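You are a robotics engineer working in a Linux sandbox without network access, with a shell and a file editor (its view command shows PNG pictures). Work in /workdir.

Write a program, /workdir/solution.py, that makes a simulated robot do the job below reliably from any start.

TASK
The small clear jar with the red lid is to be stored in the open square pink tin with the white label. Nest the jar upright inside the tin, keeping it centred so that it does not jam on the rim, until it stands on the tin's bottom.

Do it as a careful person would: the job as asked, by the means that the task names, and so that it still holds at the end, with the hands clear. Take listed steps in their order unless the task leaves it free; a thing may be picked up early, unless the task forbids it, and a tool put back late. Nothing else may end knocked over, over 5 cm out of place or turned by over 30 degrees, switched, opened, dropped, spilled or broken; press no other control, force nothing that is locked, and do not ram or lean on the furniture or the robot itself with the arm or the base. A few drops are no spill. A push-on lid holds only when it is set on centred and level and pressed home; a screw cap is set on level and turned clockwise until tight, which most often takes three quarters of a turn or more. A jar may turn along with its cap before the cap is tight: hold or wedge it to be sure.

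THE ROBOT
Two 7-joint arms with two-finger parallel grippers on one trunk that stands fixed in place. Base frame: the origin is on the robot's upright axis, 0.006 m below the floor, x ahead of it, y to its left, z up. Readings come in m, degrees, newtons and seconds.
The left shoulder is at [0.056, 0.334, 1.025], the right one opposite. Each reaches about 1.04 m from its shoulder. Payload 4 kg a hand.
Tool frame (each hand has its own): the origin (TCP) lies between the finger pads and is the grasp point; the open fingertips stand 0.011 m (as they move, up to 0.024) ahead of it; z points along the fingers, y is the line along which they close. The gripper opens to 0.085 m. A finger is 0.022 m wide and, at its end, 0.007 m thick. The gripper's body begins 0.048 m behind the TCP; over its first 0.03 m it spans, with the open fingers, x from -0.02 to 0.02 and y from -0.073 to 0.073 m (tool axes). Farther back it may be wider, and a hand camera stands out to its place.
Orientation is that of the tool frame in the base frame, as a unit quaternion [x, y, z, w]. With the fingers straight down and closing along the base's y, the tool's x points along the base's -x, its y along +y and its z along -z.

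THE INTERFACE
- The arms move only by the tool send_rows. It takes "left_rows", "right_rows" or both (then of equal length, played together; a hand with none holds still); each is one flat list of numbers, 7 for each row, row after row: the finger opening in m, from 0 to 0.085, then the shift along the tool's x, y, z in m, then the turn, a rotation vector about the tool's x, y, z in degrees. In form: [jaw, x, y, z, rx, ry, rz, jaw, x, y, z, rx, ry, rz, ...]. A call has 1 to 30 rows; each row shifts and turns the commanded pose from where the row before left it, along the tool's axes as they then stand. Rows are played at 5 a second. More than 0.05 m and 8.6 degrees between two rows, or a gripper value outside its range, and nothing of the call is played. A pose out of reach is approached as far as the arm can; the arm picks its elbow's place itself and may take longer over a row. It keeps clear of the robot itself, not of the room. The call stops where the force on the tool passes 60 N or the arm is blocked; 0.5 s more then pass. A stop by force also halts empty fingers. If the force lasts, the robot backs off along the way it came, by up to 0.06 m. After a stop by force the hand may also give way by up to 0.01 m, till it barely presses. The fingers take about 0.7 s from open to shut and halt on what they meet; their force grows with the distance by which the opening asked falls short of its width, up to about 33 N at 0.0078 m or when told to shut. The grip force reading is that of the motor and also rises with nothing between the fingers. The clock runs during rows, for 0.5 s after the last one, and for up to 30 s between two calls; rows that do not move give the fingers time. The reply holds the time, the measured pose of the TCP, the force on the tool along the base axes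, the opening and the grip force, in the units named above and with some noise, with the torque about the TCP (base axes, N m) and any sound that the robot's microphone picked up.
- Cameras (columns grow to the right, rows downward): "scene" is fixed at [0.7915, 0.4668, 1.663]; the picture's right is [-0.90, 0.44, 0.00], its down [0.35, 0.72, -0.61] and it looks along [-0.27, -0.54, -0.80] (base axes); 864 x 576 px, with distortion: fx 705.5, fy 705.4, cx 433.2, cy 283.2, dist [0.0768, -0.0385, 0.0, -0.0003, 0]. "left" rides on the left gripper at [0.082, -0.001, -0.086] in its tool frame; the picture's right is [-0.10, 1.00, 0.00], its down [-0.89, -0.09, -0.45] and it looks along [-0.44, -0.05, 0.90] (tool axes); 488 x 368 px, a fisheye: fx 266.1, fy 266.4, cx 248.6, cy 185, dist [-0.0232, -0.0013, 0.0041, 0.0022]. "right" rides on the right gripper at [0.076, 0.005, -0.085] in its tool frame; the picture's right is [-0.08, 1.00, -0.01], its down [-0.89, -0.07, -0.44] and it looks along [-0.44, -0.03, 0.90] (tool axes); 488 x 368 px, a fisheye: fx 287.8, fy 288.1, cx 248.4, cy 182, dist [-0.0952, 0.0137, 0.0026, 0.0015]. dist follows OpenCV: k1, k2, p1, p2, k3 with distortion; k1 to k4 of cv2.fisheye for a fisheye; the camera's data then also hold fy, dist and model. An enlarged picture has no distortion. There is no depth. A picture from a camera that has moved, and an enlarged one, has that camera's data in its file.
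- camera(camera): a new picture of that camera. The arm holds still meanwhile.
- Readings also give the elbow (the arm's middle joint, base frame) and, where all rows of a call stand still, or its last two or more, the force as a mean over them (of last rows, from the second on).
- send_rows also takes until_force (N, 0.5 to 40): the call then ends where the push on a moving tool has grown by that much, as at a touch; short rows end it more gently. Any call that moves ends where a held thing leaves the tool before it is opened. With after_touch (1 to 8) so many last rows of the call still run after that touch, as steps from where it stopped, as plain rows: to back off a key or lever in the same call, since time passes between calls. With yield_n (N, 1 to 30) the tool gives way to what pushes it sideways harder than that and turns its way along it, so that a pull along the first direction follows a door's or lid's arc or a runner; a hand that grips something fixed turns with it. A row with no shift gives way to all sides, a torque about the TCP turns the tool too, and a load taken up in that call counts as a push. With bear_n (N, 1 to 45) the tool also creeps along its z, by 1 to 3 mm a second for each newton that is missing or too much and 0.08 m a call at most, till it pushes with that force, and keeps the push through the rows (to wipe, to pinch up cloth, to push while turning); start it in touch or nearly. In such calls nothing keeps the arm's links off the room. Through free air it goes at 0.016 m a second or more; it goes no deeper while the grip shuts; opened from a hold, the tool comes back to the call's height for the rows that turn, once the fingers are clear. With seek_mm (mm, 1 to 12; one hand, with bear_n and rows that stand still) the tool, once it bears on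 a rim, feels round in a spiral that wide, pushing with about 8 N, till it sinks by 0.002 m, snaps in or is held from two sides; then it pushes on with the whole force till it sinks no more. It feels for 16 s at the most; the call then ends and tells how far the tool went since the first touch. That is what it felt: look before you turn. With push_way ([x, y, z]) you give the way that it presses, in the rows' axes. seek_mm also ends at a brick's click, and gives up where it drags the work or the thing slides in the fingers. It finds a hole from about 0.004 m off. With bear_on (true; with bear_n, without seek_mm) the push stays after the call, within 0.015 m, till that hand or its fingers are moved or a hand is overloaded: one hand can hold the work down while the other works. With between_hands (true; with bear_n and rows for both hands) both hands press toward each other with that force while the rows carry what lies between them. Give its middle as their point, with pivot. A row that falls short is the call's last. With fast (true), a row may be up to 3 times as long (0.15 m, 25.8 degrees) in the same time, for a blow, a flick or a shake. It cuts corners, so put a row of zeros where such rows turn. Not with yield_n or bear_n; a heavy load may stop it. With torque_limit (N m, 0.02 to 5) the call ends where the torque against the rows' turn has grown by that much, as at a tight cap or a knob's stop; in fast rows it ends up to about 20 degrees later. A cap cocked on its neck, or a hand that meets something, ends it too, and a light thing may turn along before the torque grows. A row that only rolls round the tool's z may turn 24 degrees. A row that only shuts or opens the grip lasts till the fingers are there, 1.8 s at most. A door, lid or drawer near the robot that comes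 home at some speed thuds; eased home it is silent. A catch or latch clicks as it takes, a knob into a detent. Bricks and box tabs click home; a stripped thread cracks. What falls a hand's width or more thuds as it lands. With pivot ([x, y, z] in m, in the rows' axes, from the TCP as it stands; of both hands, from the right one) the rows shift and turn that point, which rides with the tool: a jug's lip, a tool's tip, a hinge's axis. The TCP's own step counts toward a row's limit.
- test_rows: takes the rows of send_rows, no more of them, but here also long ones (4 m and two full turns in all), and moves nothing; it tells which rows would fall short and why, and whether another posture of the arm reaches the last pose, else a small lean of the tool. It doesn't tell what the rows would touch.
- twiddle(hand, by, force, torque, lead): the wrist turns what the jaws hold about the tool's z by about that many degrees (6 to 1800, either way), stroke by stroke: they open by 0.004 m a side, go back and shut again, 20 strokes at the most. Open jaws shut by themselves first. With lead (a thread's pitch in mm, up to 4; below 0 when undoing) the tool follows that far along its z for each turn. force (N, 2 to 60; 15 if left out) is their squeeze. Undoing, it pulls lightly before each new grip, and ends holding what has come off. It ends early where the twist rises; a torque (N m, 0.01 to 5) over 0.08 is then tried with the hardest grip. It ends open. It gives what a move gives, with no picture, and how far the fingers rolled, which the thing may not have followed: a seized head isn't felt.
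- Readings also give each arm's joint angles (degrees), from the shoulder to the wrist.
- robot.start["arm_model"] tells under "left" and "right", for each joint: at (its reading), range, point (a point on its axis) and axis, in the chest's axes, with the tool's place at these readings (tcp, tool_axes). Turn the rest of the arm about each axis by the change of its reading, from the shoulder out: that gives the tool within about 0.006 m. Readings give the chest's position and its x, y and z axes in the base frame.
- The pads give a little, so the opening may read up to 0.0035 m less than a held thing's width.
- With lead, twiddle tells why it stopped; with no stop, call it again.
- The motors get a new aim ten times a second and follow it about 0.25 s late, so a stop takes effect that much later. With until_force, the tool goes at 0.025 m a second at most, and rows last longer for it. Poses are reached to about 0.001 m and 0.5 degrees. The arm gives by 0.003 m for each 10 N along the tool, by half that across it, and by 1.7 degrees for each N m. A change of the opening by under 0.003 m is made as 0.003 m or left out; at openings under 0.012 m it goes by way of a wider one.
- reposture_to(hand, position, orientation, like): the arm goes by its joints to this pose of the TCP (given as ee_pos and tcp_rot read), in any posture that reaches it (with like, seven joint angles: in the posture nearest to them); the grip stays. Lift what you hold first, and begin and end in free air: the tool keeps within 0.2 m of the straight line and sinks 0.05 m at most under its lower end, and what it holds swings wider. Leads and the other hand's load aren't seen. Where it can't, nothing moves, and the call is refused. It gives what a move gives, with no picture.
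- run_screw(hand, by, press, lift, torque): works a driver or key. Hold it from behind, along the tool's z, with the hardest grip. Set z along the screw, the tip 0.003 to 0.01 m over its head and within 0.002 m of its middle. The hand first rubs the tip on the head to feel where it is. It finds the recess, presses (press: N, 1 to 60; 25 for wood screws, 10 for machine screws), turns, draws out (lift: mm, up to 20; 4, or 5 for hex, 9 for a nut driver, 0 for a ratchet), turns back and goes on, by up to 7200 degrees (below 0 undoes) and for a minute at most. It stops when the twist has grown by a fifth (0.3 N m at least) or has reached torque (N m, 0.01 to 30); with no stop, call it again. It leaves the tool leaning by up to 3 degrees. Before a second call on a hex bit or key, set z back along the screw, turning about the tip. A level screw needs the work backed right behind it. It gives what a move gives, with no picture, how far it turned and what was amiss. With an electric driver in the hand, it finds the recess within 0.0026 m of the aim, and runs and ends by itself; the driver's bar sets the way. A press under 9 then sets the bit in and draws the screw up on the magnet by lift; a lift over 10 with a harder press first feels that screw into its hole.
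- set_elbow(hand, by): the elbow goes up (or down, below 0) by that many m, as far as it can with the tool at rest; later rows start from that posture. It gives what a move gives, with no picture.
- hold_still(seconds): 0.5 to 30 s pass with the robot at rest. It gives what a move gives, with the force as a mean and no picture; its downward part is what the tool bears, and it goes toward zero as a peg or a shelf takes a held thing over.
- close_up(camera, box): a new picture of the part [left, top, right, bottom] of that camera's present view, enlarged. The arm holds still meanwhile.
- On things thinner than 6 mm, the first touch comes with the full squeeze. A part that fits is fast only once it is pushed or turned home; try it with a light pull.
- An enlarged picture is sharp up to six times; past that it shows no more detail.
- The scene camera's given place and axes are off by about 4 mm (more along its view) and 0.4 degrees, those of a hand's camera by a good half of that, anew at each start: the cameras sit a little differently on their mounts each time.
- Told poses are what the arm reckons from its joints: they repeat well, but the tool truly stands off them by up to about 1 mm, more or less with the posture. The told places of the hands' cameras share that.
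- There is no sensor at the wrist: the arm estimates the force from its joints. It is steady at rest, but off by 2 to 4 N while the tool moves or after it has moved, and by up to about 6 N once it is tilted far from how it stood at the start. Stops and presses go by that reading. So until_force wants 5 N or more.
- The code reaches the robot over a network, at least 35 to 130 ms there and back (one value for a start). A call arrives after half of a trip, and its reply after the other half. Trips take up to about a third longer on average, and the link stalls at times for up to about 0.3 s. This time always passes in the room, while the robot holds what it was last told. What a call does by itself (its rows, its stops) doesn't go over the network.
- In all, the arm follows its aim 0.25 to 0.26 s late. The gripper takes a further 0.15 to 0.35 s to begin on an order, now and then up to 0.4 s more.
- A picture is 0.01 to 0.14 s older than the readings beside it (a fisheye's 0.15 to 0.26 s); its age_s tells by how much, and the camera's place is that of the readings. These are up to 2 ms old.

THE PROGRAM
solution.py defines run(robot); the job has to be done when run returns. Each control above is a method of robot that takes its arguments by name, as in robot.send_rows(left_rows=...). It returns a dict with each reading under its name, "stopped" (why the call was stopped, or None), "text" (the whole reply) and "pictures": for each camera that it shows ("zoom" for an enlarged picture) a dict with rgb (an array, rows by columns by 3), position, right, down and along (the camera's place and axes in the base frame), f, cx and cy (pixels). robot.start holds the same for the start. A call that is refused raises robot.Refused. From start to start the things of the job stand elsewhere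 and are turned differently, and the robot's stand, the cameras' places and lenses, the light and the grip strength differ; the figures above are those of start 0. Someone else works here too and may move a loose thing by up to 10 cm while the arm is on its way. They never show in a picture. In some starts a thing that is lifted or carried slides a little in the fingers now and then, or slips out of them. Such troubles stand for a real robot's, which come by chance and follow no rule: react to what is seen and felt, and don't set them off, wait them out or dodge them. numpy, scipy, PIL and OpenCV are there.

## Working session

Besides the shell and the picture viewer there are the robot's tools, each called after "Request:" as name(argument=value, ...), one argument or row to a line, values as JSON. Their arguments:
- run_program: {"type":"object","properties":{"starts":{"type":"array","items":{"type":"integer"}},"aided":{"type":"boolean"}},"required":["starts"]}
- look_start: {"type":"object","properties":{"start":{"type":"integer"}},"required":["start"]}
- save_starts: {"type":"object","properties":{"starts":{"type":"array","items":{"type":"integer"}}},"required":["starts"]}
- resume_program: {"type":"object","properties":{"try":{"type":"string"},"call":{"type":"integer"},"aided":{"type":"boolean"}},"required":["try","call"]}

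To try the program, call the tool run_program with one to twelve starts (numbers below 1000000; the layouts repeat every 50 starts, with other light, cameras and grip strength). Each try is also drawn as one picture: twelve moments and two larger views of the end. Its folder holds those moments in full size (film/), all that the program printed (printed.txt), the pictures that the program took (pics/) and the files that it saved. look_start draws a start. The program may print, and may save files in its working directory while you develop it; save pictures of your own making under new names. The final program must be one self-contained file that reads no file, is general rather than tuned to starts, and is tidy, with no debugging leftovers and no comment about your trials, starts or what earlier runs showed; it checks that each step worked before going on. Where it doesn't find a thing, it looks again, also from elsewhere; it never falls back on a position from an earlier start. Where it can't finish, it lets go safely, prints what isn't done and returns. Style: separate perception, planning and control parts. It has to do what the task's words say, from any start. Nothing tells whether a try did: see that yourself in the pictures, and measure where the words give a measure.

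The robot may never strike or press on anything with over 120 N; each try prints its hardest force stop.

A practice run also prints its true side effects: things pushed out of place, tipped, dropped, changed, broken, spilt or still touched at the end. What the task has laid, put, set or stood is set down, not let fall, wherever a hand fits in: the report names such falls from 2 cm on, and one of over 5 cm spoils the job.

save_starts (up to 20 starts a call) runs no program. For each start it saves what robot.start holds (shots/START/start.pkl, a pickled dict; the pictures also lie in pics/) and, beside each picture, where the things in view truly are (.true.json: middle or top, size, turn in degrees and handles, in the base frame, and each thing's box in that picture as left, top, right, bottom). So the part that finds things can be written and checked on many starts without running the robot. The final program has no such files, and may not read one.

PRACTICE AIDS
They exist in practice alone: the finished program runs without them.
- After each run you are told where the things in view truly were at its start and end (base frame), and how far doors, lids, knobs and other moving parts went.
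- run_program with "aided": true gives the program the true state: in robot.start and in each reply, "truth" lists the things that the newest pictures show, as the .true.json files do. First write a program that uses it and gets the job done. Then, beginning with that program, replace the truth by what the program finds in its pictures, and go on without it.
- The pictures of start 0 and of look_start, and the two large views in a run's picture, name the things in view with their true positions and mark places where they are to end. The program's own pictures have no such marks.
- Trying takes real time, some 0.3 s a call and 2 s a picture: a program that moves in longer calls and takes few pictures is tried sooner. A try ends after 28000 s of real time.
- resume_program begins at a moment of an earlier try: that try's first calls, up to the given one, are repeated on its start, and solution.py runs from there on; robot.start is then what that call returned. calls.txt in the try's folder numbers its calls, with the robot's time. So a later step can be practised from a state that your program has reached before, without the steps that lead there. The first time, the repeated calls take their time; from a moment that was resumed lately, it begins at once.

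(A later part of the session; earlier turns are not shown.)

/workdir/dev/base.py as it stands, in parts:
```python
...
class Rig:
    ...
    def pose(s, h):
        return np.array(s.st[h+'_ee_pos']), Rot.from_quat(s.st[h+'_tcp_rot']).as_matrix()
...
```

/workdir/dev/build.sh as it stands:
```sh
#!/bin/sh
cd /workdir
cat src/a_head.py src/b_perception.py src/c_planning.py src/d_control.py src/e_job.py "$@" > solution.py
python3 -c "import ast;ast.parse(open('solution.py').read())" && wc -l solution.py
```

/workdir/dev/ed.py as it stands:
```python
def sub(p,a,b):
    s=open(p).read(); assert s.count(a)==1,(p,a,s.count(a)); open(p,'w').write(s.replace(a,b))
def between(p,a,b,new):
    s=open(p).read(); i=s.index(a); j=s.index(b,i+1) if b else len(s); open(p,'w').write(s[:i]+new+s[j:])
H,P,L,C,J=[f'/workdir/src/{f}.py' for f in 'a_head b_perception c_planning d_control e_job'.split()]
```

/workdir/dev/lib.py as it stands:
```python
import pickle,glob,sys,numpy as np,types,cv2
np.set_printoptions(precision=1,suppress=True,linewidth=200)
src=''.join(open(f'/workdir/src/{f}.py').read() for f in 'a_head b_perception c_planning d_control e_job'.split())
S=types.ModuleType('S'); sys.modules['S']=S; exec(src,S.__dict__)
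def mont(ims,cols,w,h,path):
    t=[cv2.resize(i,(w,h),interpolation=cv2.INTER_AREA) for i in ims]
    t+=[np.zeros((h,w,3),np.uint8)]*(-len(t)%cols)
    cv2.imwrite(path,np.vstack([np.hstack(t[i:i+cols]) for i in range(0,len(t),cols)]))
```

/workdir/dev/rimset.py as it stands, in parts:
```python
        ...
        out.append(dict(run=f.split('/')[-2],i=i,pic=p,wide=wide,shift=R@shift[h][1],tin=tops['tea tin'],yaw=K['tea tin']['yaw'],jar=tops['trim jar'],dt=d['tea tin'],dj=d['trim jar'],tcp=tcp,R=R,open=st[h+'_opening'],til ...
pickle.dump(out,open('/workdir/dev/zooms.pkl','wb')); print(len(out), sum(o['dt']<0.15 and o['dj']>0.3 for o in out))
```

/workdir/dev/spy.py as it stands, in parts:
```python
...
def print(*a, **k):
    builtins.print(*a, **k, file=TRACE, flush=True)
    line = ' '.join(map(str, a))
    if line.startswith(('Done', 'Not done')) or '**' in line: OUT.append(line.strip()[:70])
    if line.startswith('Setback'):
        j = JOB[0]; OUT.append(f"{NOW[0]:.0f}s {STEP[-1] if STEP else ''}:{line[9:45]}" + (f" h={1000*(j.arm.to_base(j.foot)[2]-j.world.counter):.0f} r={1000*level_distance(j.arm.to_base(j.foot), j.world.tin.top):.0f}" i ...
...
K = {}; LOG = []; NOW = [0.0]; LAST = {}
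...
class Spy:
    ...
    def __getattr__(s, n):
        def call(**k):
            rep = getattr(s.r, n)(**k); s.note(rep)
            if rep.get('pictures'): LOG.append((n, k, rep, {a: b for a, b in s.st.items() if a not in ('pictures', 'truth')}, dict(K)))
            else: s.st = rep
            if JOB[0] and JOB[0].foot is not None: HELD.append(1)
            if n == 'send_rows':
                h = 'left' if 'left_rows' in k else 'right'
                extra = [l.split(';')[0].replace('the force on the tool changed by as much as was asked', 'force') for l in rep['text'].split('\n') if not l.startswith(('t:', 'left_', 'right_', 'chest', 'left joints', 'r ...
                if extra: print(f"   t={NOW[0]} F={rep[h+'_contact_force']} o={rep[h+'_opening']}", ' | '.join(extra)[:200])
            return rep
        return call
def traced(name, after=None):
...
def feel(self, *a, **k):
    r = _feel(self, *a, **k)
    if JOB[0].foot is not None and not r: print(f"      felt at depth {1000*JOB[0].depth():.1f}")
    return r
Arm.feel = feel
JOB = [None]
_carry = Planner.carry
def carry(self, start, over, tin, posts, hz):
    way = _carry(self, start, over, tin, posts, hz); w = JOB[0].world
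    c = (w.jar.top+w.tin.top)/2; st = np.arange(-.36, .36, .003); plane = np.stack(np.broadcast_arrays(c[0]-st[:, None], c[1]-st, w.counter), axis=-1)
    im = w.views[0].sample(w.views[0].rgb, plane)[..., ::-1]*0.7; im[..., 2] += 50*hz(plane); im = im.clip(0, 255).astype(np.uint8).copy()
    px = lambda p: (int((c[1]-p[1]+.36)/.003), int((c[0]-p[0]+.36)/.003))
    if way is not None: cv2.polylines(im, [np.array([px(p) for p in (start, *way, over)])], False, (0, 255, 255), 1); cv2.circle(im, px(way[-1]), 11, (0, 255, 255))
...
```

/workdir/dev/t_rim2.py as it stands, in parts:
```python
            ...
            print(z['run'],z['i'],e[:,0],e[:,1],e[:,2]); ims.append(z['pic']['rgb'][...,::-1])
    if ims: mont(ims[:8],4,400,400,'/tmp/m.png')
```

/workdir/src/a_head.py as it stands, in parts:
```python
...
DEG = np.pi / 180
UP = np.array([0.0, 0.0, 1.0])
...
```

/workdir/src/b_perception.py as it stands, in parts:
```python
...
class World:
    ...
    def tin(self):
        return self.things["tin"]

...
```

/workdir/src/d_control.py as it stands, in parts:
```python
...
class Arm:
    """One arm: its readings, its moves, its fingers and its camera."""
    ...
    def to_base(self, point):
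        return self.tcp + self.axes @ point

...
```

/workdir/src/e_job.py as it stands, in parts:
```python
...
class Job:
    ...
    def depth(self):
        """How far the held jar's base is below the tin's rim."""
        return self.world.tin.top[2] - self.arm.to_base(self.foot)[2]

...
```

Request:
run_program(
  starts=[10,15,17,70,19,21,22,23,26,27,28,77],
  aided=true,
)

```text
start 10: the program ran to its end; ended at 89 s after 76 calls; force stops 0; side effects: none; picture: runs/019_start10/film.png
truly, at the start (base frame, m): trim jar middle [0.567, 0.147, 0.838], turned -176.0 degrees; tea tin middle [0.795, -0.142, 0.847], turned 142.0 degrees; flask cup middle [0.618, 0.28, 1.023], turned 22.0 degrees; vacuum flask middle [0.618, 0.28, 0.917], turned 22.0 degrees
truly, at the end (base frame, m): trim jar middle [0.767, -0.094, 0.842], turned 150.0 degrees; tea tin middle [0.767, -0.094, 0.847], turned 141.0 degrees; sponge middle [0.669, 0.033, 0.807]; lid middle [0.885, -0.033, 0.8], turned 9.0 degrees; teaspoon middle [0.859, -0.278, 0.798], turned 103.0 degrees; tap spout middle [0.475, 0.852, 1.121], turned to 0.0 degrees (shut 0.0, open 60.0); flask cup middle [0.618, 0.28, 1.023], turned 22.0 degrees; vacuum flask middle [0.618, 0.28, 0.917], turned 22.0 degrees; enamel mug middle [0.918, 0.247, 0.831], turned 160.0 degrees
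truly, parts that move: tap spout turns from 0 (shut) to 60 (open) degrees: 0 at the start, 0 to 0 on the way, 0 at the end; kettle lid turns from 0 (shut) to 82 (open) degrees: -0 at the start, -0 to -0 on the way, -0 at the end; kettle switch turns from 0 (shut) to 14 (open) degrees: 0 at the start, 0 to 0 on the way, 0 at the end
** t=21.8 tea tin moved [-3.  4.  0.] since t=19.5 | ** t=22.8 tea tin moved [-25.  45.   0.] since t=21.8 | Done: the jar stands upright on the tin's bottom.

start 15: the program ran to its end; ended at 103 s after 80 calls; force stops 0; side effects: none; picture: runs/019_start15/film.png
truly, at the start (base frame, m): trim jar middle [0.526, 0.116, 0.84], turned 44.0 degrees; tea tin middle [0.815, -0.111, 0.849], turned -101.0 degrees; flask cup middle [0.666, 0.346, 1.025], turned 25.0 degrees; vacuum flask middle [0.666, 0.346, 0.919], turned 25.0 degrees
truly, at the end (base frame, m): trim jar middle [0.815, -0.112, 0.844], turned 35.0 degrees; tea tin middle [0.815, -0.112, 0.849], turned -100.0 degrees; teaspoon middle [0.926, -0.121, 0.8], turned 51.0 degrees; lid middle [0.948, 0.025, 0.802], turned -9.0 degrees; sponge middle [0.719, 0.127, 0.809]; tap spout middle [0.473, 0.889, 1.123], turned to 0.0 degrees (shut 0.0, open 60.0)
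truly, parts that move: tap spout turns from 0 (shut) to 60 (open) degrees: 0 at the start, 0 to 0 on the way, 0 at the end; kettle lid turns from 0 (shut) to 82 (open) degrees: -0 at the start, -0 to -0 on the way, -0 at the end; kettle switch turns from 0 (shut) to 14 (open) degrees: 0 at the start, 0 to 0 on the way, 0 at the end; lunch box lid turns from 0 (shut) to 105 (open) degrees: -0 at the start, -0 to -0 on the way, -0 at the end
Done: the jar stands upright on the tin's bottom.

start 17: the program ran to its end; ended at 116 s after 91 calls; force stops 0; side effects: none; picture: runs/019_start17/film.png
truly, at the start (base frame, m): trim jar middle [0.725, 0.254, 0.84], turned 151.0 degrees; tea tin middle [0.833, -0.033, 0.849], turned -179.0 degrees
truly, at the end (base frame, m): trim jar middle [0.831, -0.034, 0.844], turned 118.0 degrees; tea tin middle [0.831, -0.035, 0.849], turned -179.0 degrees; sponge middle [0.795, 0.154, 0.809]; flask cup middle [0.971, 0.242, 1.024], turned -53.0 degrees; lid middle [0.972, -0.127, 0.801], turned -25.0 degrees; vacuum flask middle [0.971, 0.242, 0.919], turned -53.0 degrees; teaspoon middle [0.879, -0.198, 0.799], turned -17.0 degrees; enamel mug middle [1.156, 0.194, 0.832], turned 41.0 degrees
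truly, parts that move: lunch box lid turns from 0 (shut) to 105 (open) degrees: -0 at the start, -0 to -0 on the way, -0 at the end; kettle lid turns from 0 (shut) to 82 (open) degrees: -0 at the start, -0 to -0 on the way, -0 at the end
** t=33.3 trim jar moved [74. 33.  0.] since t=30.9 | 36s lid_in_hand:the lid is not where it belongs betw | Done: the jar stands upright on the tin's bottom.

start 70: the program ran to its end; ended at 88 s after 67 calls; force stops 0; side effects: none; picture: runs/019_start70/film.png
truly, at the start (base frame, m): trim jar middle [0.783, 0.283, 0.843], turned 65.0 degrees; tea tin middle [0.796, -0.138, 0.852], turned -76.0 degrees
truly, at the end (base frame, m): trim jar middle [0.796, -0.138, 0.847], turned 44.0 degrees; tea tin middle [0.796, -0.138, 0.852], turned -74.0 degrees; teaspoon middle [0.797, -0.259, 0.802], turned 3.0 degrees; lid middle [0.949, -0.108, 0.804], turned -46.0 degrees; sponge middle [0.701, 0.145, 0.811]; flask cup middle [0.894, 0.225, 1.027], turned -22.0 degrees; vacuum flask middle [0.894, 0.225, 0.922], turned -22.0 degrees; kettle lid middle [1.095, -0.334, 1.01], turned to -0.0 degrees (shut 0.0, open 82.0); enamel mug middle [1.123, -0.046, 0.835], turned 117.0 degrees
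truly, parts that move: kettle lid turns from 0 (shut) to 82 (open) degrees: -0 at the start, -0 to -0 on the way, -0 at the end; kettle switch turns from 0 (shut) to 14 (open) degrees: 0 at the start, 0 to 0 on the way, 0 at the end; lunch box lid turns from 0 (shut) to 105 (open) degrees: -0 at the start, -0 to -0 on the way, -0 at the end
Done: the jar stands upright on the tin's bottom.

start 19: the program ran to its end; ended at 353 s after 314 calls; force stops 0; side effects: none; picture: runs/019_start19/film.png
truly, at the start (base frame, m): trim jar middle [0.684, 0.16, 0.841], turned -85.0 degrees; tea tin middle [0.802, -0.133, 0.85], turned 145.0 degrees
truly, at the end (base frame, m): trim jar middle [0.818, -0.183, 0.845], turned -55.0 degrees; tea tin middle [0.818, -0.183, 0.85], turned 150.0 degrees; lid middle [0.9, -0.276, 0.803], turned -36.0 degrees; teaspoon middle [0.748, -0.399, 0.801], turned -31.0 degrees; sponge middle [0.733, 0.044, 0.81]; flask cup middle [0.873, 0.12, 1.026], turned -26.0 degrees; vacuum flask middle [0.873, 0.12, 0.92], turned -26.0 degrees; enamel mug middle [1.137, -0.193, 0.834], turned 67.0 degrees; kettle lid middle [1.015, -0.525, 1.008], turned to -0.0 degrees (shut 0.0, open 82.0); enamel mug middle [1.15, -0.062, 0.834], turned 34.0 degrees; kettle middle [1.023, -0.552, 0.908], turned -73.0 degrees
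truly, parts that move: kettle lid turns from 0 (shut) to 82 (open) degrees: -0 at the start, -0 to -0 on the way, -0 at the end; kettle switch turns from 0 (shut) to 14 (open) degrees: 0 at the start, 0 to 0 on the way, 0 at the end
** t=21.7 tea tin moved [ 12. -45.   0.] since t=19.4 | ** t=22.8 tea tin moved [ 1. -5.  0.] since t=21.7 | 55s carry:the hand was held up with the jar. h=127 r=103 | 145s enter_tin:the jar catches on the tin's rim. h=110 r=1 | 190s carry:the jar is not in the fingers. h=46 r=105 | 270s enter_tin:the jar catches on the tin's rim. h=110 r=1 | Done: the jar stands upright on the tin's bottom.

start 21: the program ran to its end; ended at 90 s after 74 calls; force stops 0; side effects: none; picture: runs/019_start21/film.png
truly, at the start (base frame, m): trim jar middle [0.362, 0.16, 0.854], turned -139.0 degrees; tea tin middle [0.49, -0.162, 0.863], turned 140.0 degrees; flask cup middle [0.518, 0.09, 1.038], turned -12.0 degrees; vacuum flask middle [0.518, 0.09, 0.933], turned -12.0 degrees; sponge middle [0.414, 0.025, 0.823]
truly, at the end (base frame, m): trim jar middle [0.489, -0.161, 0.858], turned 172.0 degrees; tea tin middle [0.489, -0.161, 0.863], turned 144.0 degrees; teaspoon middle [0.386, -0.344, 0.814], turned -8.0 degrees; lid middle [0.57, -0.319, 0.815], turned -49.0 degrees; sponge middle [0.414, 0.025, 0.823]; flask cup middle [0.518, 0.09, 1.038], turned -12.0 degrees; vacuum flask middle [0.518, 0.09, 0.933], turned -12.0 degrees; enamel mug middle [0.793, -0.226, 0.846], turned 117.0 degrees; enamel mug middle [0.799, -0.061, 0.846], turned 24.0 degrees; kettle lid middle [0.675, -0.56, 1.021], turned to -0.0 degrees (shut 0.0, open 82.0)
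truly, parts that move: kettle lid turns from 0 (shut) to 82 (open) degrees: -0 at the start, -0 to -0 on the way, -0 at the end
Done: the jar stands upright on the tin's bottom.

start 22: the program ran to its end; ended at 89 s after 79 calls; force stops 0; side effects: none; picture: runs/019_start22/film.png
truly, at the start (base frame, m): trim jar middle [0.892, 0.114, 0.849], turned -107.0 degrees; tea tin middle [0.675, 0.055, 0.858], turned -107.0 degrees; sponge middle [0.745, 0.248, 0.817]
truly, at the end (base frame, m): trim jar middle [0.751, 0.016, 0.853], turned -171.0 degrees; tea tin middle [0.751, 0.016, 0.858], turned -108.0 degrees; sponge middle [0.745, 0.248, 0.817]; flask cup middle [0.971, 0.224, 1.033], turned -27.0 degrees; vacuum flask middle [0.971, 0.224, 0.928], turned -27.0 degrees; lid middle [0.953, -0.113, 0.81], turned -23.0 degrees; teaspoon middle [0.851, -0.241, 0.808], turned -12.0 degrees; enamel mug middle [1.098, 0.045, 0.841], turned 134.0 degrees
** t=20.7 tea tin moved [ 49. -25.   0.] since t=18.3 | ** t=21.7 tea tin moved [ 28. -15.   0.] since t=20.7 | Done: the jar stands upright on the tin's bottom.

start 23: the program ran to its end; ended at 70 s after 59 calls; force stops 0; side effects: none; picture: runs/019_start23/film.png
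truly, at the start (base frame, m): trim jar middle [0.746, 0.057, 0.845], turned 59.0 degrees; tea tin middle [0.608, -0.031, 0.854], turned -76.0 degrees; sponge middle [0.631, 0.101, 0.814]; flask cup middle [0.837, 0.109, 1.029], turned -6.0 degrees
truly, at the end (base frame, m): trim jar middle [0.607, -0.031, 0.849], turned 40.0 degrees; tea tin middle [0.607, -0.031, 0.854], turned -76.0 degrees; sponge middle [0.631, 0.101, 0.814]; flask cup middle [0.837, 0.109, 1.029], turned -6.0 degrees; vacuum flask middle [0.837, 0.109, 0.924], turned -6.0 degrees; lid middle [0.813, -0.23, 0.806], turned -54.0 degrees
Done: the jar stands upright on the tin's bottom.

start 26: the program ran to its end; ended at 128 s after 105 calls; force stops 0; side effects: none; picture: runs/019_start26/film.png
truly, at the start (base frame, m): trim jar middle [0.837, 0.151, 0.844], turned 176.0 degrees; tea tin middle [0.679, -0.2, 0.853], turned -2.0 degrees
truly, at the end (base frame, m): trim jar middle [0.676, -0.201, 0.848], turned 134.0 degrees; tea tin middle [0.676, -0.201, 0.853], turned -3.0 degrees; sponge middle [0.758, 0.059, 0.813]; teaspoon middle [0.803, -0.388, 0.803], turned 48.0 degrees; lid middle [0.929, -0.302, 0.805], turned -59.0 degrees; flask cup middle [0.993, 0.099, 1.028], turned 39.0 degrees; vacuum flask middle [0.993, 0.099, 0.923], turned 39.0 degrees
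45s carry:the jar is not in the fingers. h=43 r=385 | Done: the jar stands upright on the tin's bottom.

start 27: the program ran to its end; ended at 88 s after 73 calls; force stops 0; side effects: none; picture: runs/019_start27/film.png
truly, at the start (base frame, m): trim jar middle [0.698, 0.197, 0.844], turned 164.0 degrees; tea tin middle [0.75, -0.027, 0.853], turned -31.0 degrees
truly, at the end (base frame, m): trim jar middle [0.692, -0.033, 0.848], turned 139.0 degrees; tea tin middle [0.692, -0.033, 0.853], turned -32.0 degrees; sponge middle [0.766, 0.12, 0.812]; flask cup middle [0.881, 0.136, 1.028], turned 23.0 degrees; vacuum flask middle [0.881, 0.136, 0.923], turned 23.0 degrees; lid middle [0.942, -0.198, 0.805], turned -48.0 degrees; teaspoon middle [0.786, -0.359, 0.803], turned -29.0 degrees
** t=22.5 tea tin moved [-28.  -2.   0.] since t=20.0 | ** t=23.6 tea tin moved [-31.  -2.   0.] since t=22.5 | Done: the jar stands upright on the tin's bottom.

start 28: the program ran to its end; ended at 148 s after 124 calls; force stops 0; side effects: none; picture: runs/019_start28/film.png
truly, at the start (base frame, m): trim jar middle [0.831, 0.16, 0.838], turned 175.0 degrees; tea tin middle [0.655, -0.222, 0.847], turned -66.0 degrees
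truly, at the end (base frame, m): trim jar middle [0.727, -0.278, 0.842], turned 123.0 degrees; tea tin middle [0.727, -0.278, 0.847], turned -66.0 degrees; teaspoon middle [0.805, -0.356, 0.797], turned 7.0 degrees; lid middle [0.92, -0.234, 0.799], turned -1.0 degrees; sponge middle [0.791, 0.01, 0.807]; lunch box lid middle [0.691, -0.646, 0.857], turned to -0.0 degrees (shut 0.0, open 105.0); lunch box middle [0.694, -0.646, 0.812], turned -82.0 degrees; kettle lid middle [1.047, -0.48, 1.005], turned to -0.0 degrees (shut 0.0, open 82.0)
truly, parts that move: lunch box lid turns from 0 (shut) to 105 (open) degrees: -0 at the start, -0 to -0 on the way, -0 at the end; kettle lid turns from 0 (shut) to 82 (open) degrees: -0 at the start, -0 to -0 on the way, -0 at the end; kettle switch turns from 0 (shut) to 14 (open) degrees: 0 at the start, 0 to 0 on the way, 0 at the end
** t=22.2 tea tin moved [ 20. -16.   0.] since t=19.9 | ** t=23.3 tea tin moved [ 50. -37.   0.] since t=22.2 | 56s carry:the jar is not in the fingers. h=45 r=106 | 78s measure:the hand was held up on its way. | Done: the jar stands upright on the tin's bottom.

start 77: the program ran to its end; ended at 80 s after 62 calls; force stops 0; side effects: none; picture: runs/019_start77/film.png
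truly, at the start (base frame, m): trim jar middle [0.698, 0.197, 0.844], turned 164.0 degrees; tea tin middle [0.75, -0.027, 0.853], turned -31.0 degrees
truly, at the end (base frame, m): trim jar middle [0.751, -0.029, 0.848], turned 141.0 degrees; tea tin middle [0.751, -0.029, 0.853], turned -30.0 degrees; sponge middle [0.766, 0.12, 0.812]; flask cup middle [0.881, 0.136, 1.028], turned 23.0 degrees; vacuum flask middle [0.881, 0.136, 0.923], turned 23.0 degrees; lid middle [0.942, -0.198, 0.805], turned -48.0 degrees; teaspoon middle [0.786, -0.359, 0.803], turned -29.0 degrees
Done: the jar stands upright on the tin's bottom.
```

```bash
cd /workdir && grep -v "fit \|felt at" runs/019_start19/trace.txt | cut -c1-220; grep "felt at" runs/019_start19/trace.txt | awk '{printf "%s ", $4}'; echo; grep -B4 -A6 "held up" runs/019_start28/trace.txt | cut -c1-220; grep untwist runs/019_start70/trace.txt
```

```text
t=2.7 survey jar err [1.  5.6 6. ] s=1.0000 tilt 0 tin err [-1.5  9.   6. ] s=1.0000 yaw -1.0 flask [87.4 12. ] None
t=12.3 untwist right [  4.4  17.3 -31.6  74.4   9.   90.6 145.2] 180
t=12.3 choose_arm right lean 30 park 55
   ** t=21.7 tea tin moved [ 12. -45.   0.] since t=19.4
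   ** t=22.8 tea tin moved [ 1. -5.  0.] since t=21.7
t=32.0 measure tin err [0.7 0.  1.2] s=0.9977 yaw -0.1 cam 0.81 [-0.4 -0.3 -2.5]
t=40.0 measure jar err [0.8 0.2 1.5] s=0.9967 tilt 0 cam 0.81 [-0.4 -0.3 -2.5]
t=44.6 lid_in_hand off [ 0.4  0.4 -0.3] lean 30 o=0.0853 g=0.1 q=[37.8, 54.5, -0.5, 56.2, 0.5, 39.3, 0.3]
t=47.2 grasp 
t=53.5 lid_in_hand off [ 0.5  0.2 -0. ] lean 30 o=0.0571 g=38.3 q=[25.1, 48.8, 9.1, 59.4, -1.3, 42.8, -10.7]
Setback: the hand was held up with the jar.
t=67.9 release 
t=73.0 survey jar err [-0.1  4.7  1.8] s=0.9967 tilt 0 tin err [-1.3  5.5  1.2] s=0.9977 yaw -1.0 flask [87.4 12.8] [0.873, 0.12, 1.026]
t=74.6 untwist right [25.4 46.1 10.1 53.1 -2.2 51.6 -9.8] 9
t=74.6 choose_arm right lean 30 park 55
t=80.6 measure tin err [0.7 0.  0.9] s=0.9990 yaw -0.2 cam 0.81 [-0.4 -0.3 -2.5]
t=87.4 measure jar err [0.5 0.8 1.8] s=0.9954 tilt 0 cam 0.81 [-0.4 -0.3 -2.5]
t=92.1 lid_in_hand off [-0.4  0.2  0.8] lean 30 o=0.0853 g=0.1 q=[35.1, 56.7, 22.1, 53.3, 1.7, 49.0, -42.7]
t=94.8 grasp 
t=99.5 lid_in_hand off [-0.5 -0.1 -0.3] lean 30 o=0.0568 g=38.4 q=[23.7, 41.4, 6.5, 74.2, 1.7, 34.8, -11.4]
t=102.1 carry 
t=103.3 lid_in_hand off [-0.8  0.   2.6] lean 30 o=0.0568 g=38.6 q=[12.5, 45.6, 3.1, 49.8, -1.8, 54.5, -0.6]
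   t=108.2 F=[0.7, -1.8, 0.4] o=0.0568 stopped in row 11 (right hand): force
   t=111.6 F=[-0.9, -0.8, 1.1] o=0.0568 stopped in row 7 (right hand): force
   t=116.2 F=[0.2, -1.3, 0.9] o=0.0568 stopped in row 5 (right hand): force
   t=120.5 F=[-0.3, 0.1, -2.0] o=0.0568 stopped in row 7 (right hand): force
   t=124.5 F=[-1.5, -0.7, -1.7] o=0.0568 stopped in row 7 (right hand): force
   t=127.8 F=[-1.1, -0.9, -3.9] o=0.0568 stopped in row 7 (right hand): force
   t=132.1 F=[-0.3, -0.9, 0.9] o=0.0568 stopped in row 7 (right hand): force
   t=137.1 F=[-1.8, -2.9, -0.5] o=0.0568 stopped in row 7 (right hand): force
   t=141.4 F=[-0.1, -1.2, 1.1] o=0.0568 stopped in row 8 (right hand): force
   t=144.8 F=[-1.2, -1.2, 0.4] o=0.0568 stopped in row 7 (right hand): force
Setback: the jar catches on the tin's rim.
   t=156.0 F=[-1.7, -0.3, 2.2] o=0.0568 stopped in row 3 (right hand): force
t=160.9 release 
t=165.6 survey jar err [0.1 5.2 2.2] s=0.9954 tilt 0 tin err [-0.3  4.   0.9] s=0.9990 yaw -1.0 flask [87.4 12.8] [0.873, 0.12, 1.026]
t=167.2 untwist right [ 23.6  38.3   6.   67.9   2.6  44.7 -12. ] 9
t=167.2 choose_arm right lean 27 park 55
t=173.3 measure tin err [ 0.8 -0.   0.9] s=0.9981 yaw 0.1 cam 0.81 [-0.4 -0.3 -2.5]
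t=180.0 measure jar err [0.8 0.2 1.8] s=0.9941 tilt 0 cam 0.81 [-0.4 -0.3 -2.5]
t=184.5 lid_in_hand off [0.2 0.1 0.8] lean 27 o=0.0853 g=0.2 q=[20.4, 45.2, 2.6, 74.0, 1.5, 34.0, -6.7]
t=187.3 grasp 
Setback: the jar is not in the fingers.
t=195.2 release 
t=199.3 survey jar err [-0.3  5.9  2.4] s=0.9941 tilt 0 tin err [-1.2  4.   0.9] s=0.9981 yaw -1.0 flask [87.4 12.8] [0.873, 0.12, 1.026]
t=200.8 untwist right [17.3 34.1  2.5 73.9  1.  45.3 -5.4] 10
t=200.8 choose_arm right lean 27 park 55
t=207.1 measure tin err [1.  0.1 1.3] s=0.9977 yaw 0.1 cam 0.81 [-0.4 -0.3 -2.5]
t=213.6 measure jar err [0.5 0.3 0.5] s=0.9991 tilt 0 cam 0.81 [-0.4 -0.3 -2.5]
t=218.3 lid_in_hand off [ 0.4 -0.3  0. ] lean 27 o=0.0847 g=0.1 q=[14.0, 42.5, -0.5, 79.8, 0.1, 31.1, 0.7]
t=220.9 grasp 
t=226.3 lid_in_hand off [ 0.5 -0.4 -0.3] lean 27 o=0.0571 g=38.9 q=[22.5, 50.4, 4.6, 54.6, 1.2, 48.6, -10.1]
t=229.8 carry 
t=231.1 lid_in_hand off [-2.2 -0.2  1.3] lean 27 o=0.0568 g=37.7 q=[11.7, 48.0, 2.0, 43.4, -1.5, 61.9, 0.0]
   t=236.0 F=[-1.8, -0.5, 2.8] o=0.0568 stopped in row 12 (right hand): force
   t=239.4 F=[-0.8, -0.6, -0.4] o=0.0568 stopped in row 6 (right hand): force
   t=243.2 F=[-2.0, -1.2, 0.0] o=0.0568 stopped in row 7 (right hand): force
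   t=248.0 F=[-0.6, 0.6, -2.2] o=0.0568 stopped in row 13 (right hand): force
   t=252.1 F=[-0.5, -1.7, -3.2] o=0.0568 stopped in row 6 (right hand): force
   t=255.7 F=[-1.5, -0.5, -2.6] o=0.0568 stopped in row 7 (right hand): force
   t=259.0 F=[-0.4, -0.5, -1.0] o=0.0568 stopped in row 6 (right hand): force
   t=262.4 F=[-0.4, -0.9, -3.0] o=0.0568 stopped in row 6 (right hand): force
   t=265.9 F=[-0.6, 0.1, -2.2] o=0.0568 stopped in row 6 (right hand): force
   t=270.1 F=[-0.2, 0.7, 0.6] o=0.0568 stopped in row 6 (right hand): force
Setback: the jar catches on the tin's rim.
   t=282.3 F=[-1.3, -0.1, -2.6] o=0.0568 stopped in row 4 (right hand): force
t=287.1 release 
t=291.9 survey jar err [0.5 3.4 0.5] s=0.9991 tilt 0 tin err [-3.   0.1  1.3] s=0.9977 yaw -4.9 flask [87.4 12.8] [0.873, 0.12, 1.026]
t=293.6 untwist right [ 21.9  49.1   3.9  45.5   1.5  59.  -10.3] 10
t=293.6 choose_arm right lean 30 park 55
t=299.9 measure tin err [0.1 0.2 0.9] s=0.9991 yaw 0.0 cam 0.81 [-0.4 -0.3 -2.5]
t=307.9 measure jar err [0.8 0.7 1.3] s=0.9980 tilt 0 cam 0.81 [-0.4 -0.3 -2.5]
t=312.5 lid_in_hand off [0.7 0.3 0.9] lean 30 o=0.0853 g=0.0 q=[33.1, 55.8, 17.3, 53.9, 5.9, 48.5, -42.9]
t=315.6 grasp 
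t=321.4 lid_in_hand off [-0.4 -0.   0.2] lean 30 o=0.0571 g=38.4 q=[17.8, 41.8, -1.5, 73.5, 4.7, 35.1, -6.5]
t=324.3 carry 
t=325.6 lid_in_hand off [-0.3 -0.2  0. ] lean 30 o=0.0571 g=38.7 q=[8.0, 46.5, -4.7, 48.1, 1.2, 55.9, 4.6]
   t=331.4 F=[-2.4, 0.0, 2.0] o=0.0571 stopped in row 12 (right hand): force
t=337.9 enter_tin depth 31.3 offdiag 6
   t=343.2 F=[-0.9, -0.4, 1.3] o=0.0568 stopped in row 11 (right hand): force
t=343.2 lower depth 81.5 FALL 26
t=349.7 release 
t=351.9 seat over nested -1.4
Done: the jar stands upright on the tin's bottom.
113.0 5.0 5.2 1.4 2.7 1.2 1.2 1.3 1.4 1.1 1.3 103.0 6.4 6.4 7.2 19.4 18.0 18.3 14.6 11.3 9.1 3.5 103.5 5.5 81.5 
t=61.1 release 
t=65.5 survey jar err [-37.1 -65.1   2.9] s=0.9948 tilt 0 tin err [6.5 3.  2.1] s=1.0019 yaw 0.0 flask [93.  17.6] [0.945, 0.198, 1.022]
t=73.2 untwist right [-53.8  -2.9  29.4  81.4   1.2 101.1  -1.4] -85
t=73.2 choose_arm right lean 24 park 55
Setback: the hand was held up on its way.
t=81.6 survey jar err [5.2 3.6 3.4] s=0.9948 tilt 0 tin err [6.  2.5 2.1] s=1.0019 yaw 0.0 flask [92.2 20. ] [0.945, 0.198, 1.022]
t=84.0 untwist right [  0.5  30.1 -25.5  60.5  29.1  74.  -44.2] -20
t=84.0 choose_arm right lean 30 park 55
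t=86.3 fit tin err [-0.5  1.   0. ] s=1.0019 yaw -0.2
t=89.7 fit tin err [-0.4  0.4  0.1] s=1.0019 yaw -0.2
t=89.7 measure tin err [-0.5  0.6  0.3] s=1.0010 yaw -0.2 cam 0.80 [-1.   2.4 -0.4]
t=22.2 untwist left [ 19.4  -2.2   8.9  81.4   0.3 100.7  -0.4] -10
```

```bash
cd /workdir && python3 dev/rimset.py && cat > /tmp/a.py <<'EOF'
import sys; sys.path.insert(0,'/workdir/dev')
from lib import *
Z=pickle.load(open('/workdir/dev/zooms.pkl','rb')); ims=[]
for z in Z:
    if z['open']<0.07 and (z['tilt'] or z['run']=='019_start19'):
        print(z['run'],z['i'],z['tilt'],1000*(z['jar']-z['tcp']))
        im=z['pic']['rgb'][...,::-1].copy(); cv2.putText(im,f"{z['run']} {z['i']} tilt {z['tilt']}",(5,20),0,.6,(0,255,0)); ims.append(im)
mont(ims[-12:],4,488,390,'/tmp/m.png')
EOF
python3 /tmp/a.py; grep -n " 5[3-7]\.[0-9] s" runs/019_start19/calls.txt;  grep -n " 7[3-9]\.[0-9] s" runs/019_start28/calls.txt; ls runs/019_start28
```

```text
637 248
012_start5 73 1 [  0.    0.4 -17.9]
015_start25 14 2 [ 1.8 -0.4  0.5]
015_start25 16 2 [ 1.4 -1.3 -7.8]
016_start3 47 1 [ 5.7  4.1 -4.6]
019_start19 21 0 [ 1.6  0.6 -1.9]
019_start19 38 0 [ 1.1  0.4 -1.6]
019_start19 41 0 [ 0.6  0.1 -4.2]
019_start19 72 0 [ 1.7  0.2 -1.3]
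019_start19 75 2 [ 0.9  0.  -1.4]
019_start19 92 0 [ 1.4  0.4 -1.6]
019_start19 95 0 [ 1.6  1.3 -1.5]
019_start21 16 1 [ 0.9  0.2 -0.1]
019_start21 19 2 [ 0.2 -0.7 -1. ]
019_start22 24 1 [ 2.6 -4.  -2.2]
019_start23 16 1 [ 2.7 -2.6 -0.2]
019_start27 21 1 [ 2.   0.2 -1.3]
019_start27 24 1 [ 2.3  0.3 -1.4]
019_start28 41 1 [ 0.9 -1.4 -1.2]
019_start77 19 1 [ 2.2  0.8 -1. ]
46:46 53.5 s hold_still
47:47 53.5 s camera
48:48 53.6 s close_up
49:49 54.8 s send_rows
55:55 73.2 s send_rows
56:56 78.0 s send_rows
57:57 79.2 s send_rows
58:58 79.3 s camera
calls.txt
film
film.png
log.pkl
map0049.png
map0104.png
pics
printed.txt
solution.py
trace.txt
```

View /tmp/m.png

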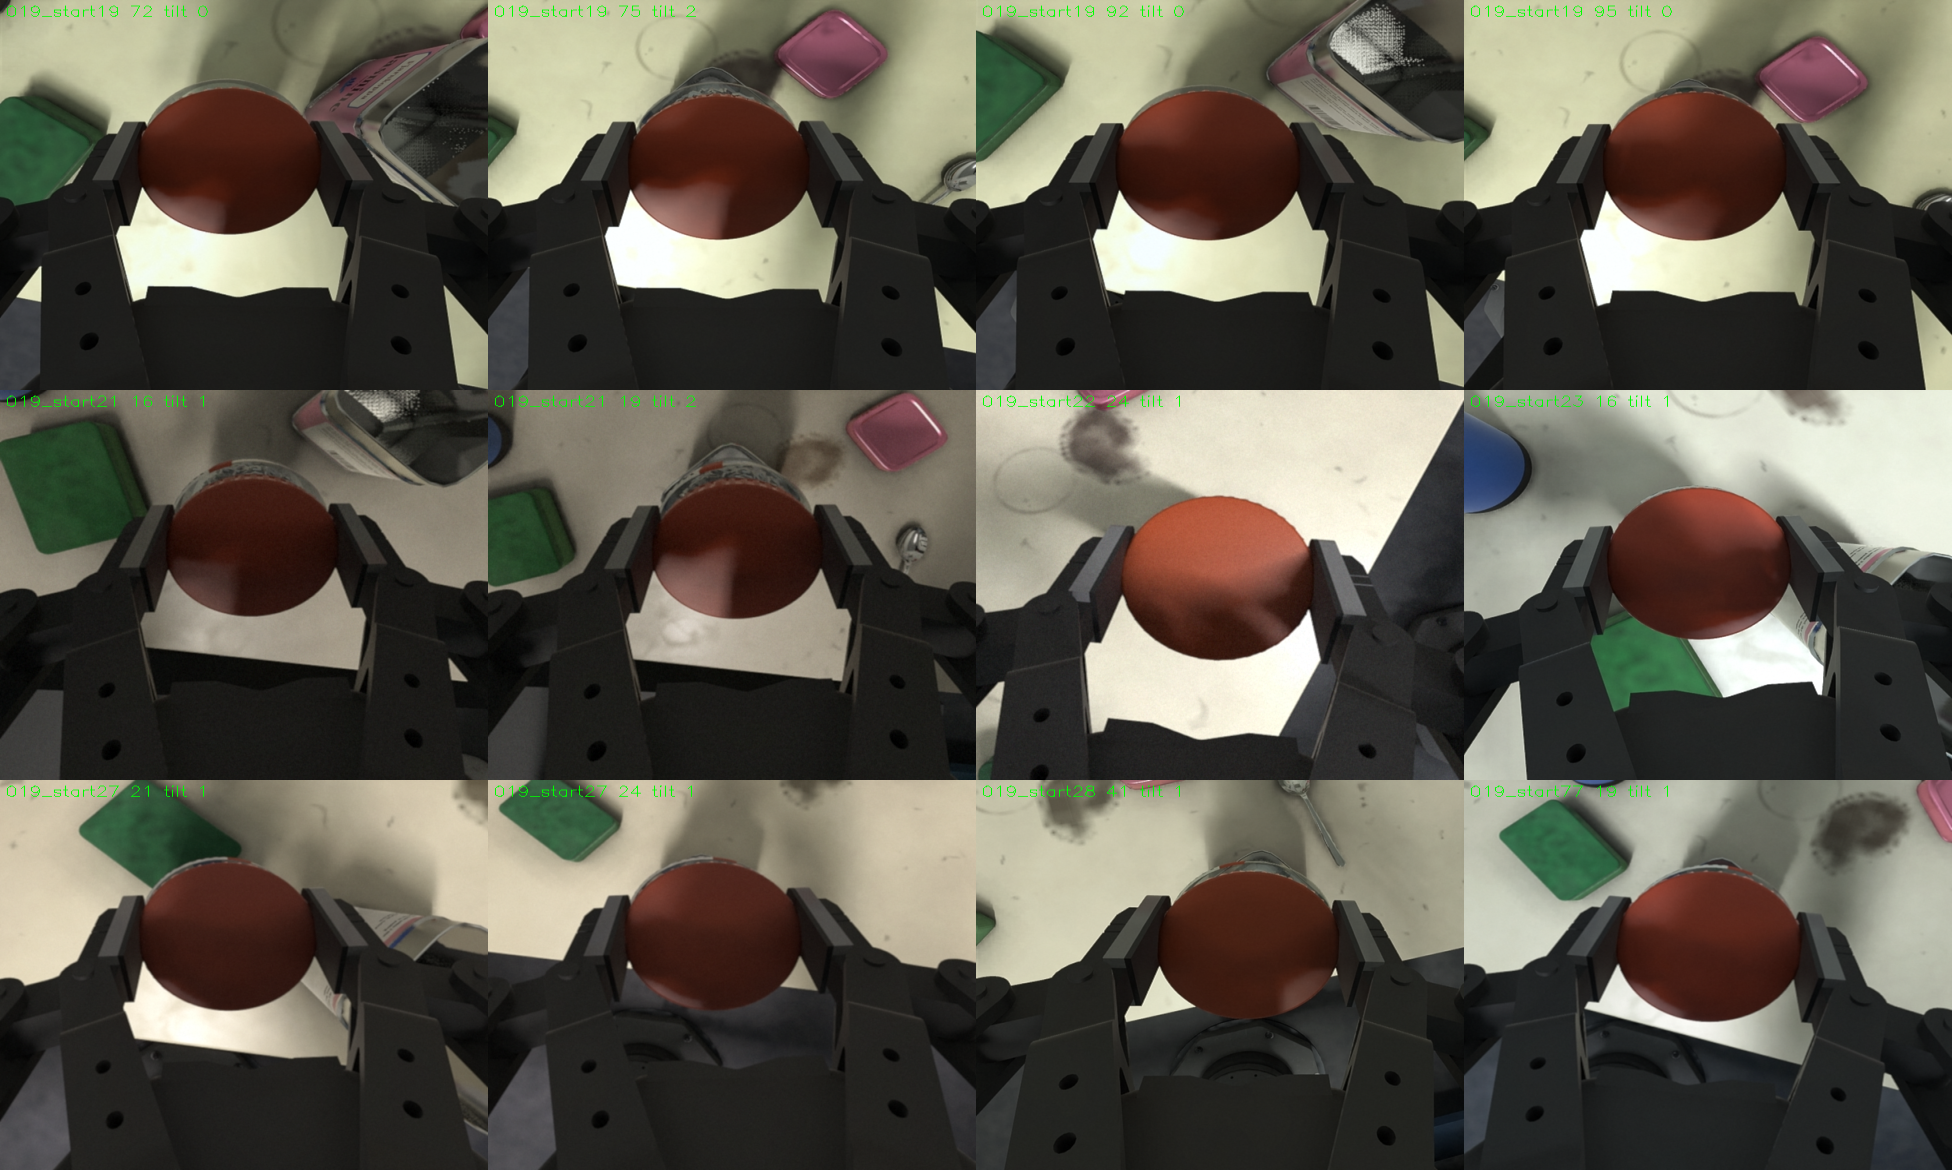

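```bash
cd /workdir/dev && python3 - <<'EOF'
from ed import *
Y='/workdir/dev/spy.py'
between(Y,"    if JOB[0].foot is not None and not r:","    return r\nArm.feel",'''    if JOB[0].foot is not None and not r:
        d = JOB[0].depth(); self.robot.camera(camera=self.hand); J, T = K['trim jar'], K['tea tin']
        R = Rotation.from_rotvec(-self.pose[3]*UP); w = JOB[0].world
        print(f"      felt at depth {1000*d:.1f} true {1000*(T['centre'][2]+.0565-J['centre'][2]+.0475):.0f} off {R.apply(1000*np.subtract(J['centre'], T['centre']))[:2]} jar-hand {R.apply(1000*(J['centre']-self.to_base(JOB[0].foot)))[:2]} tin-est {R.apply(1000*(T['centre']-w.tin.top))[:2]} tilt {J['tilt']} {T.get('tilt')} relyaw {(J['yaw']-T['yaw'])%18:.0f} tinyaw {T['yaw']} head {self.pose[3]/DEG:.1f}")
''')
sub(Y,"JOB = [None]\n",'''JOB = [None]
_aim = Arm._aim_at_reading
def aim(self, h):
    if hasattr(self, 'pose') and not self.reading.get('stopped'): print(f"      re-aim, tracking error {1000*(self.tcp-self.pose[:3])} q={self.joints/DEG}")
    _aim(self, h)
Arm._aim_at_reading = aim
''')
EOF
cd .. && dev/build.sh dev/spy.py
```

```text
1232 solution.py
```

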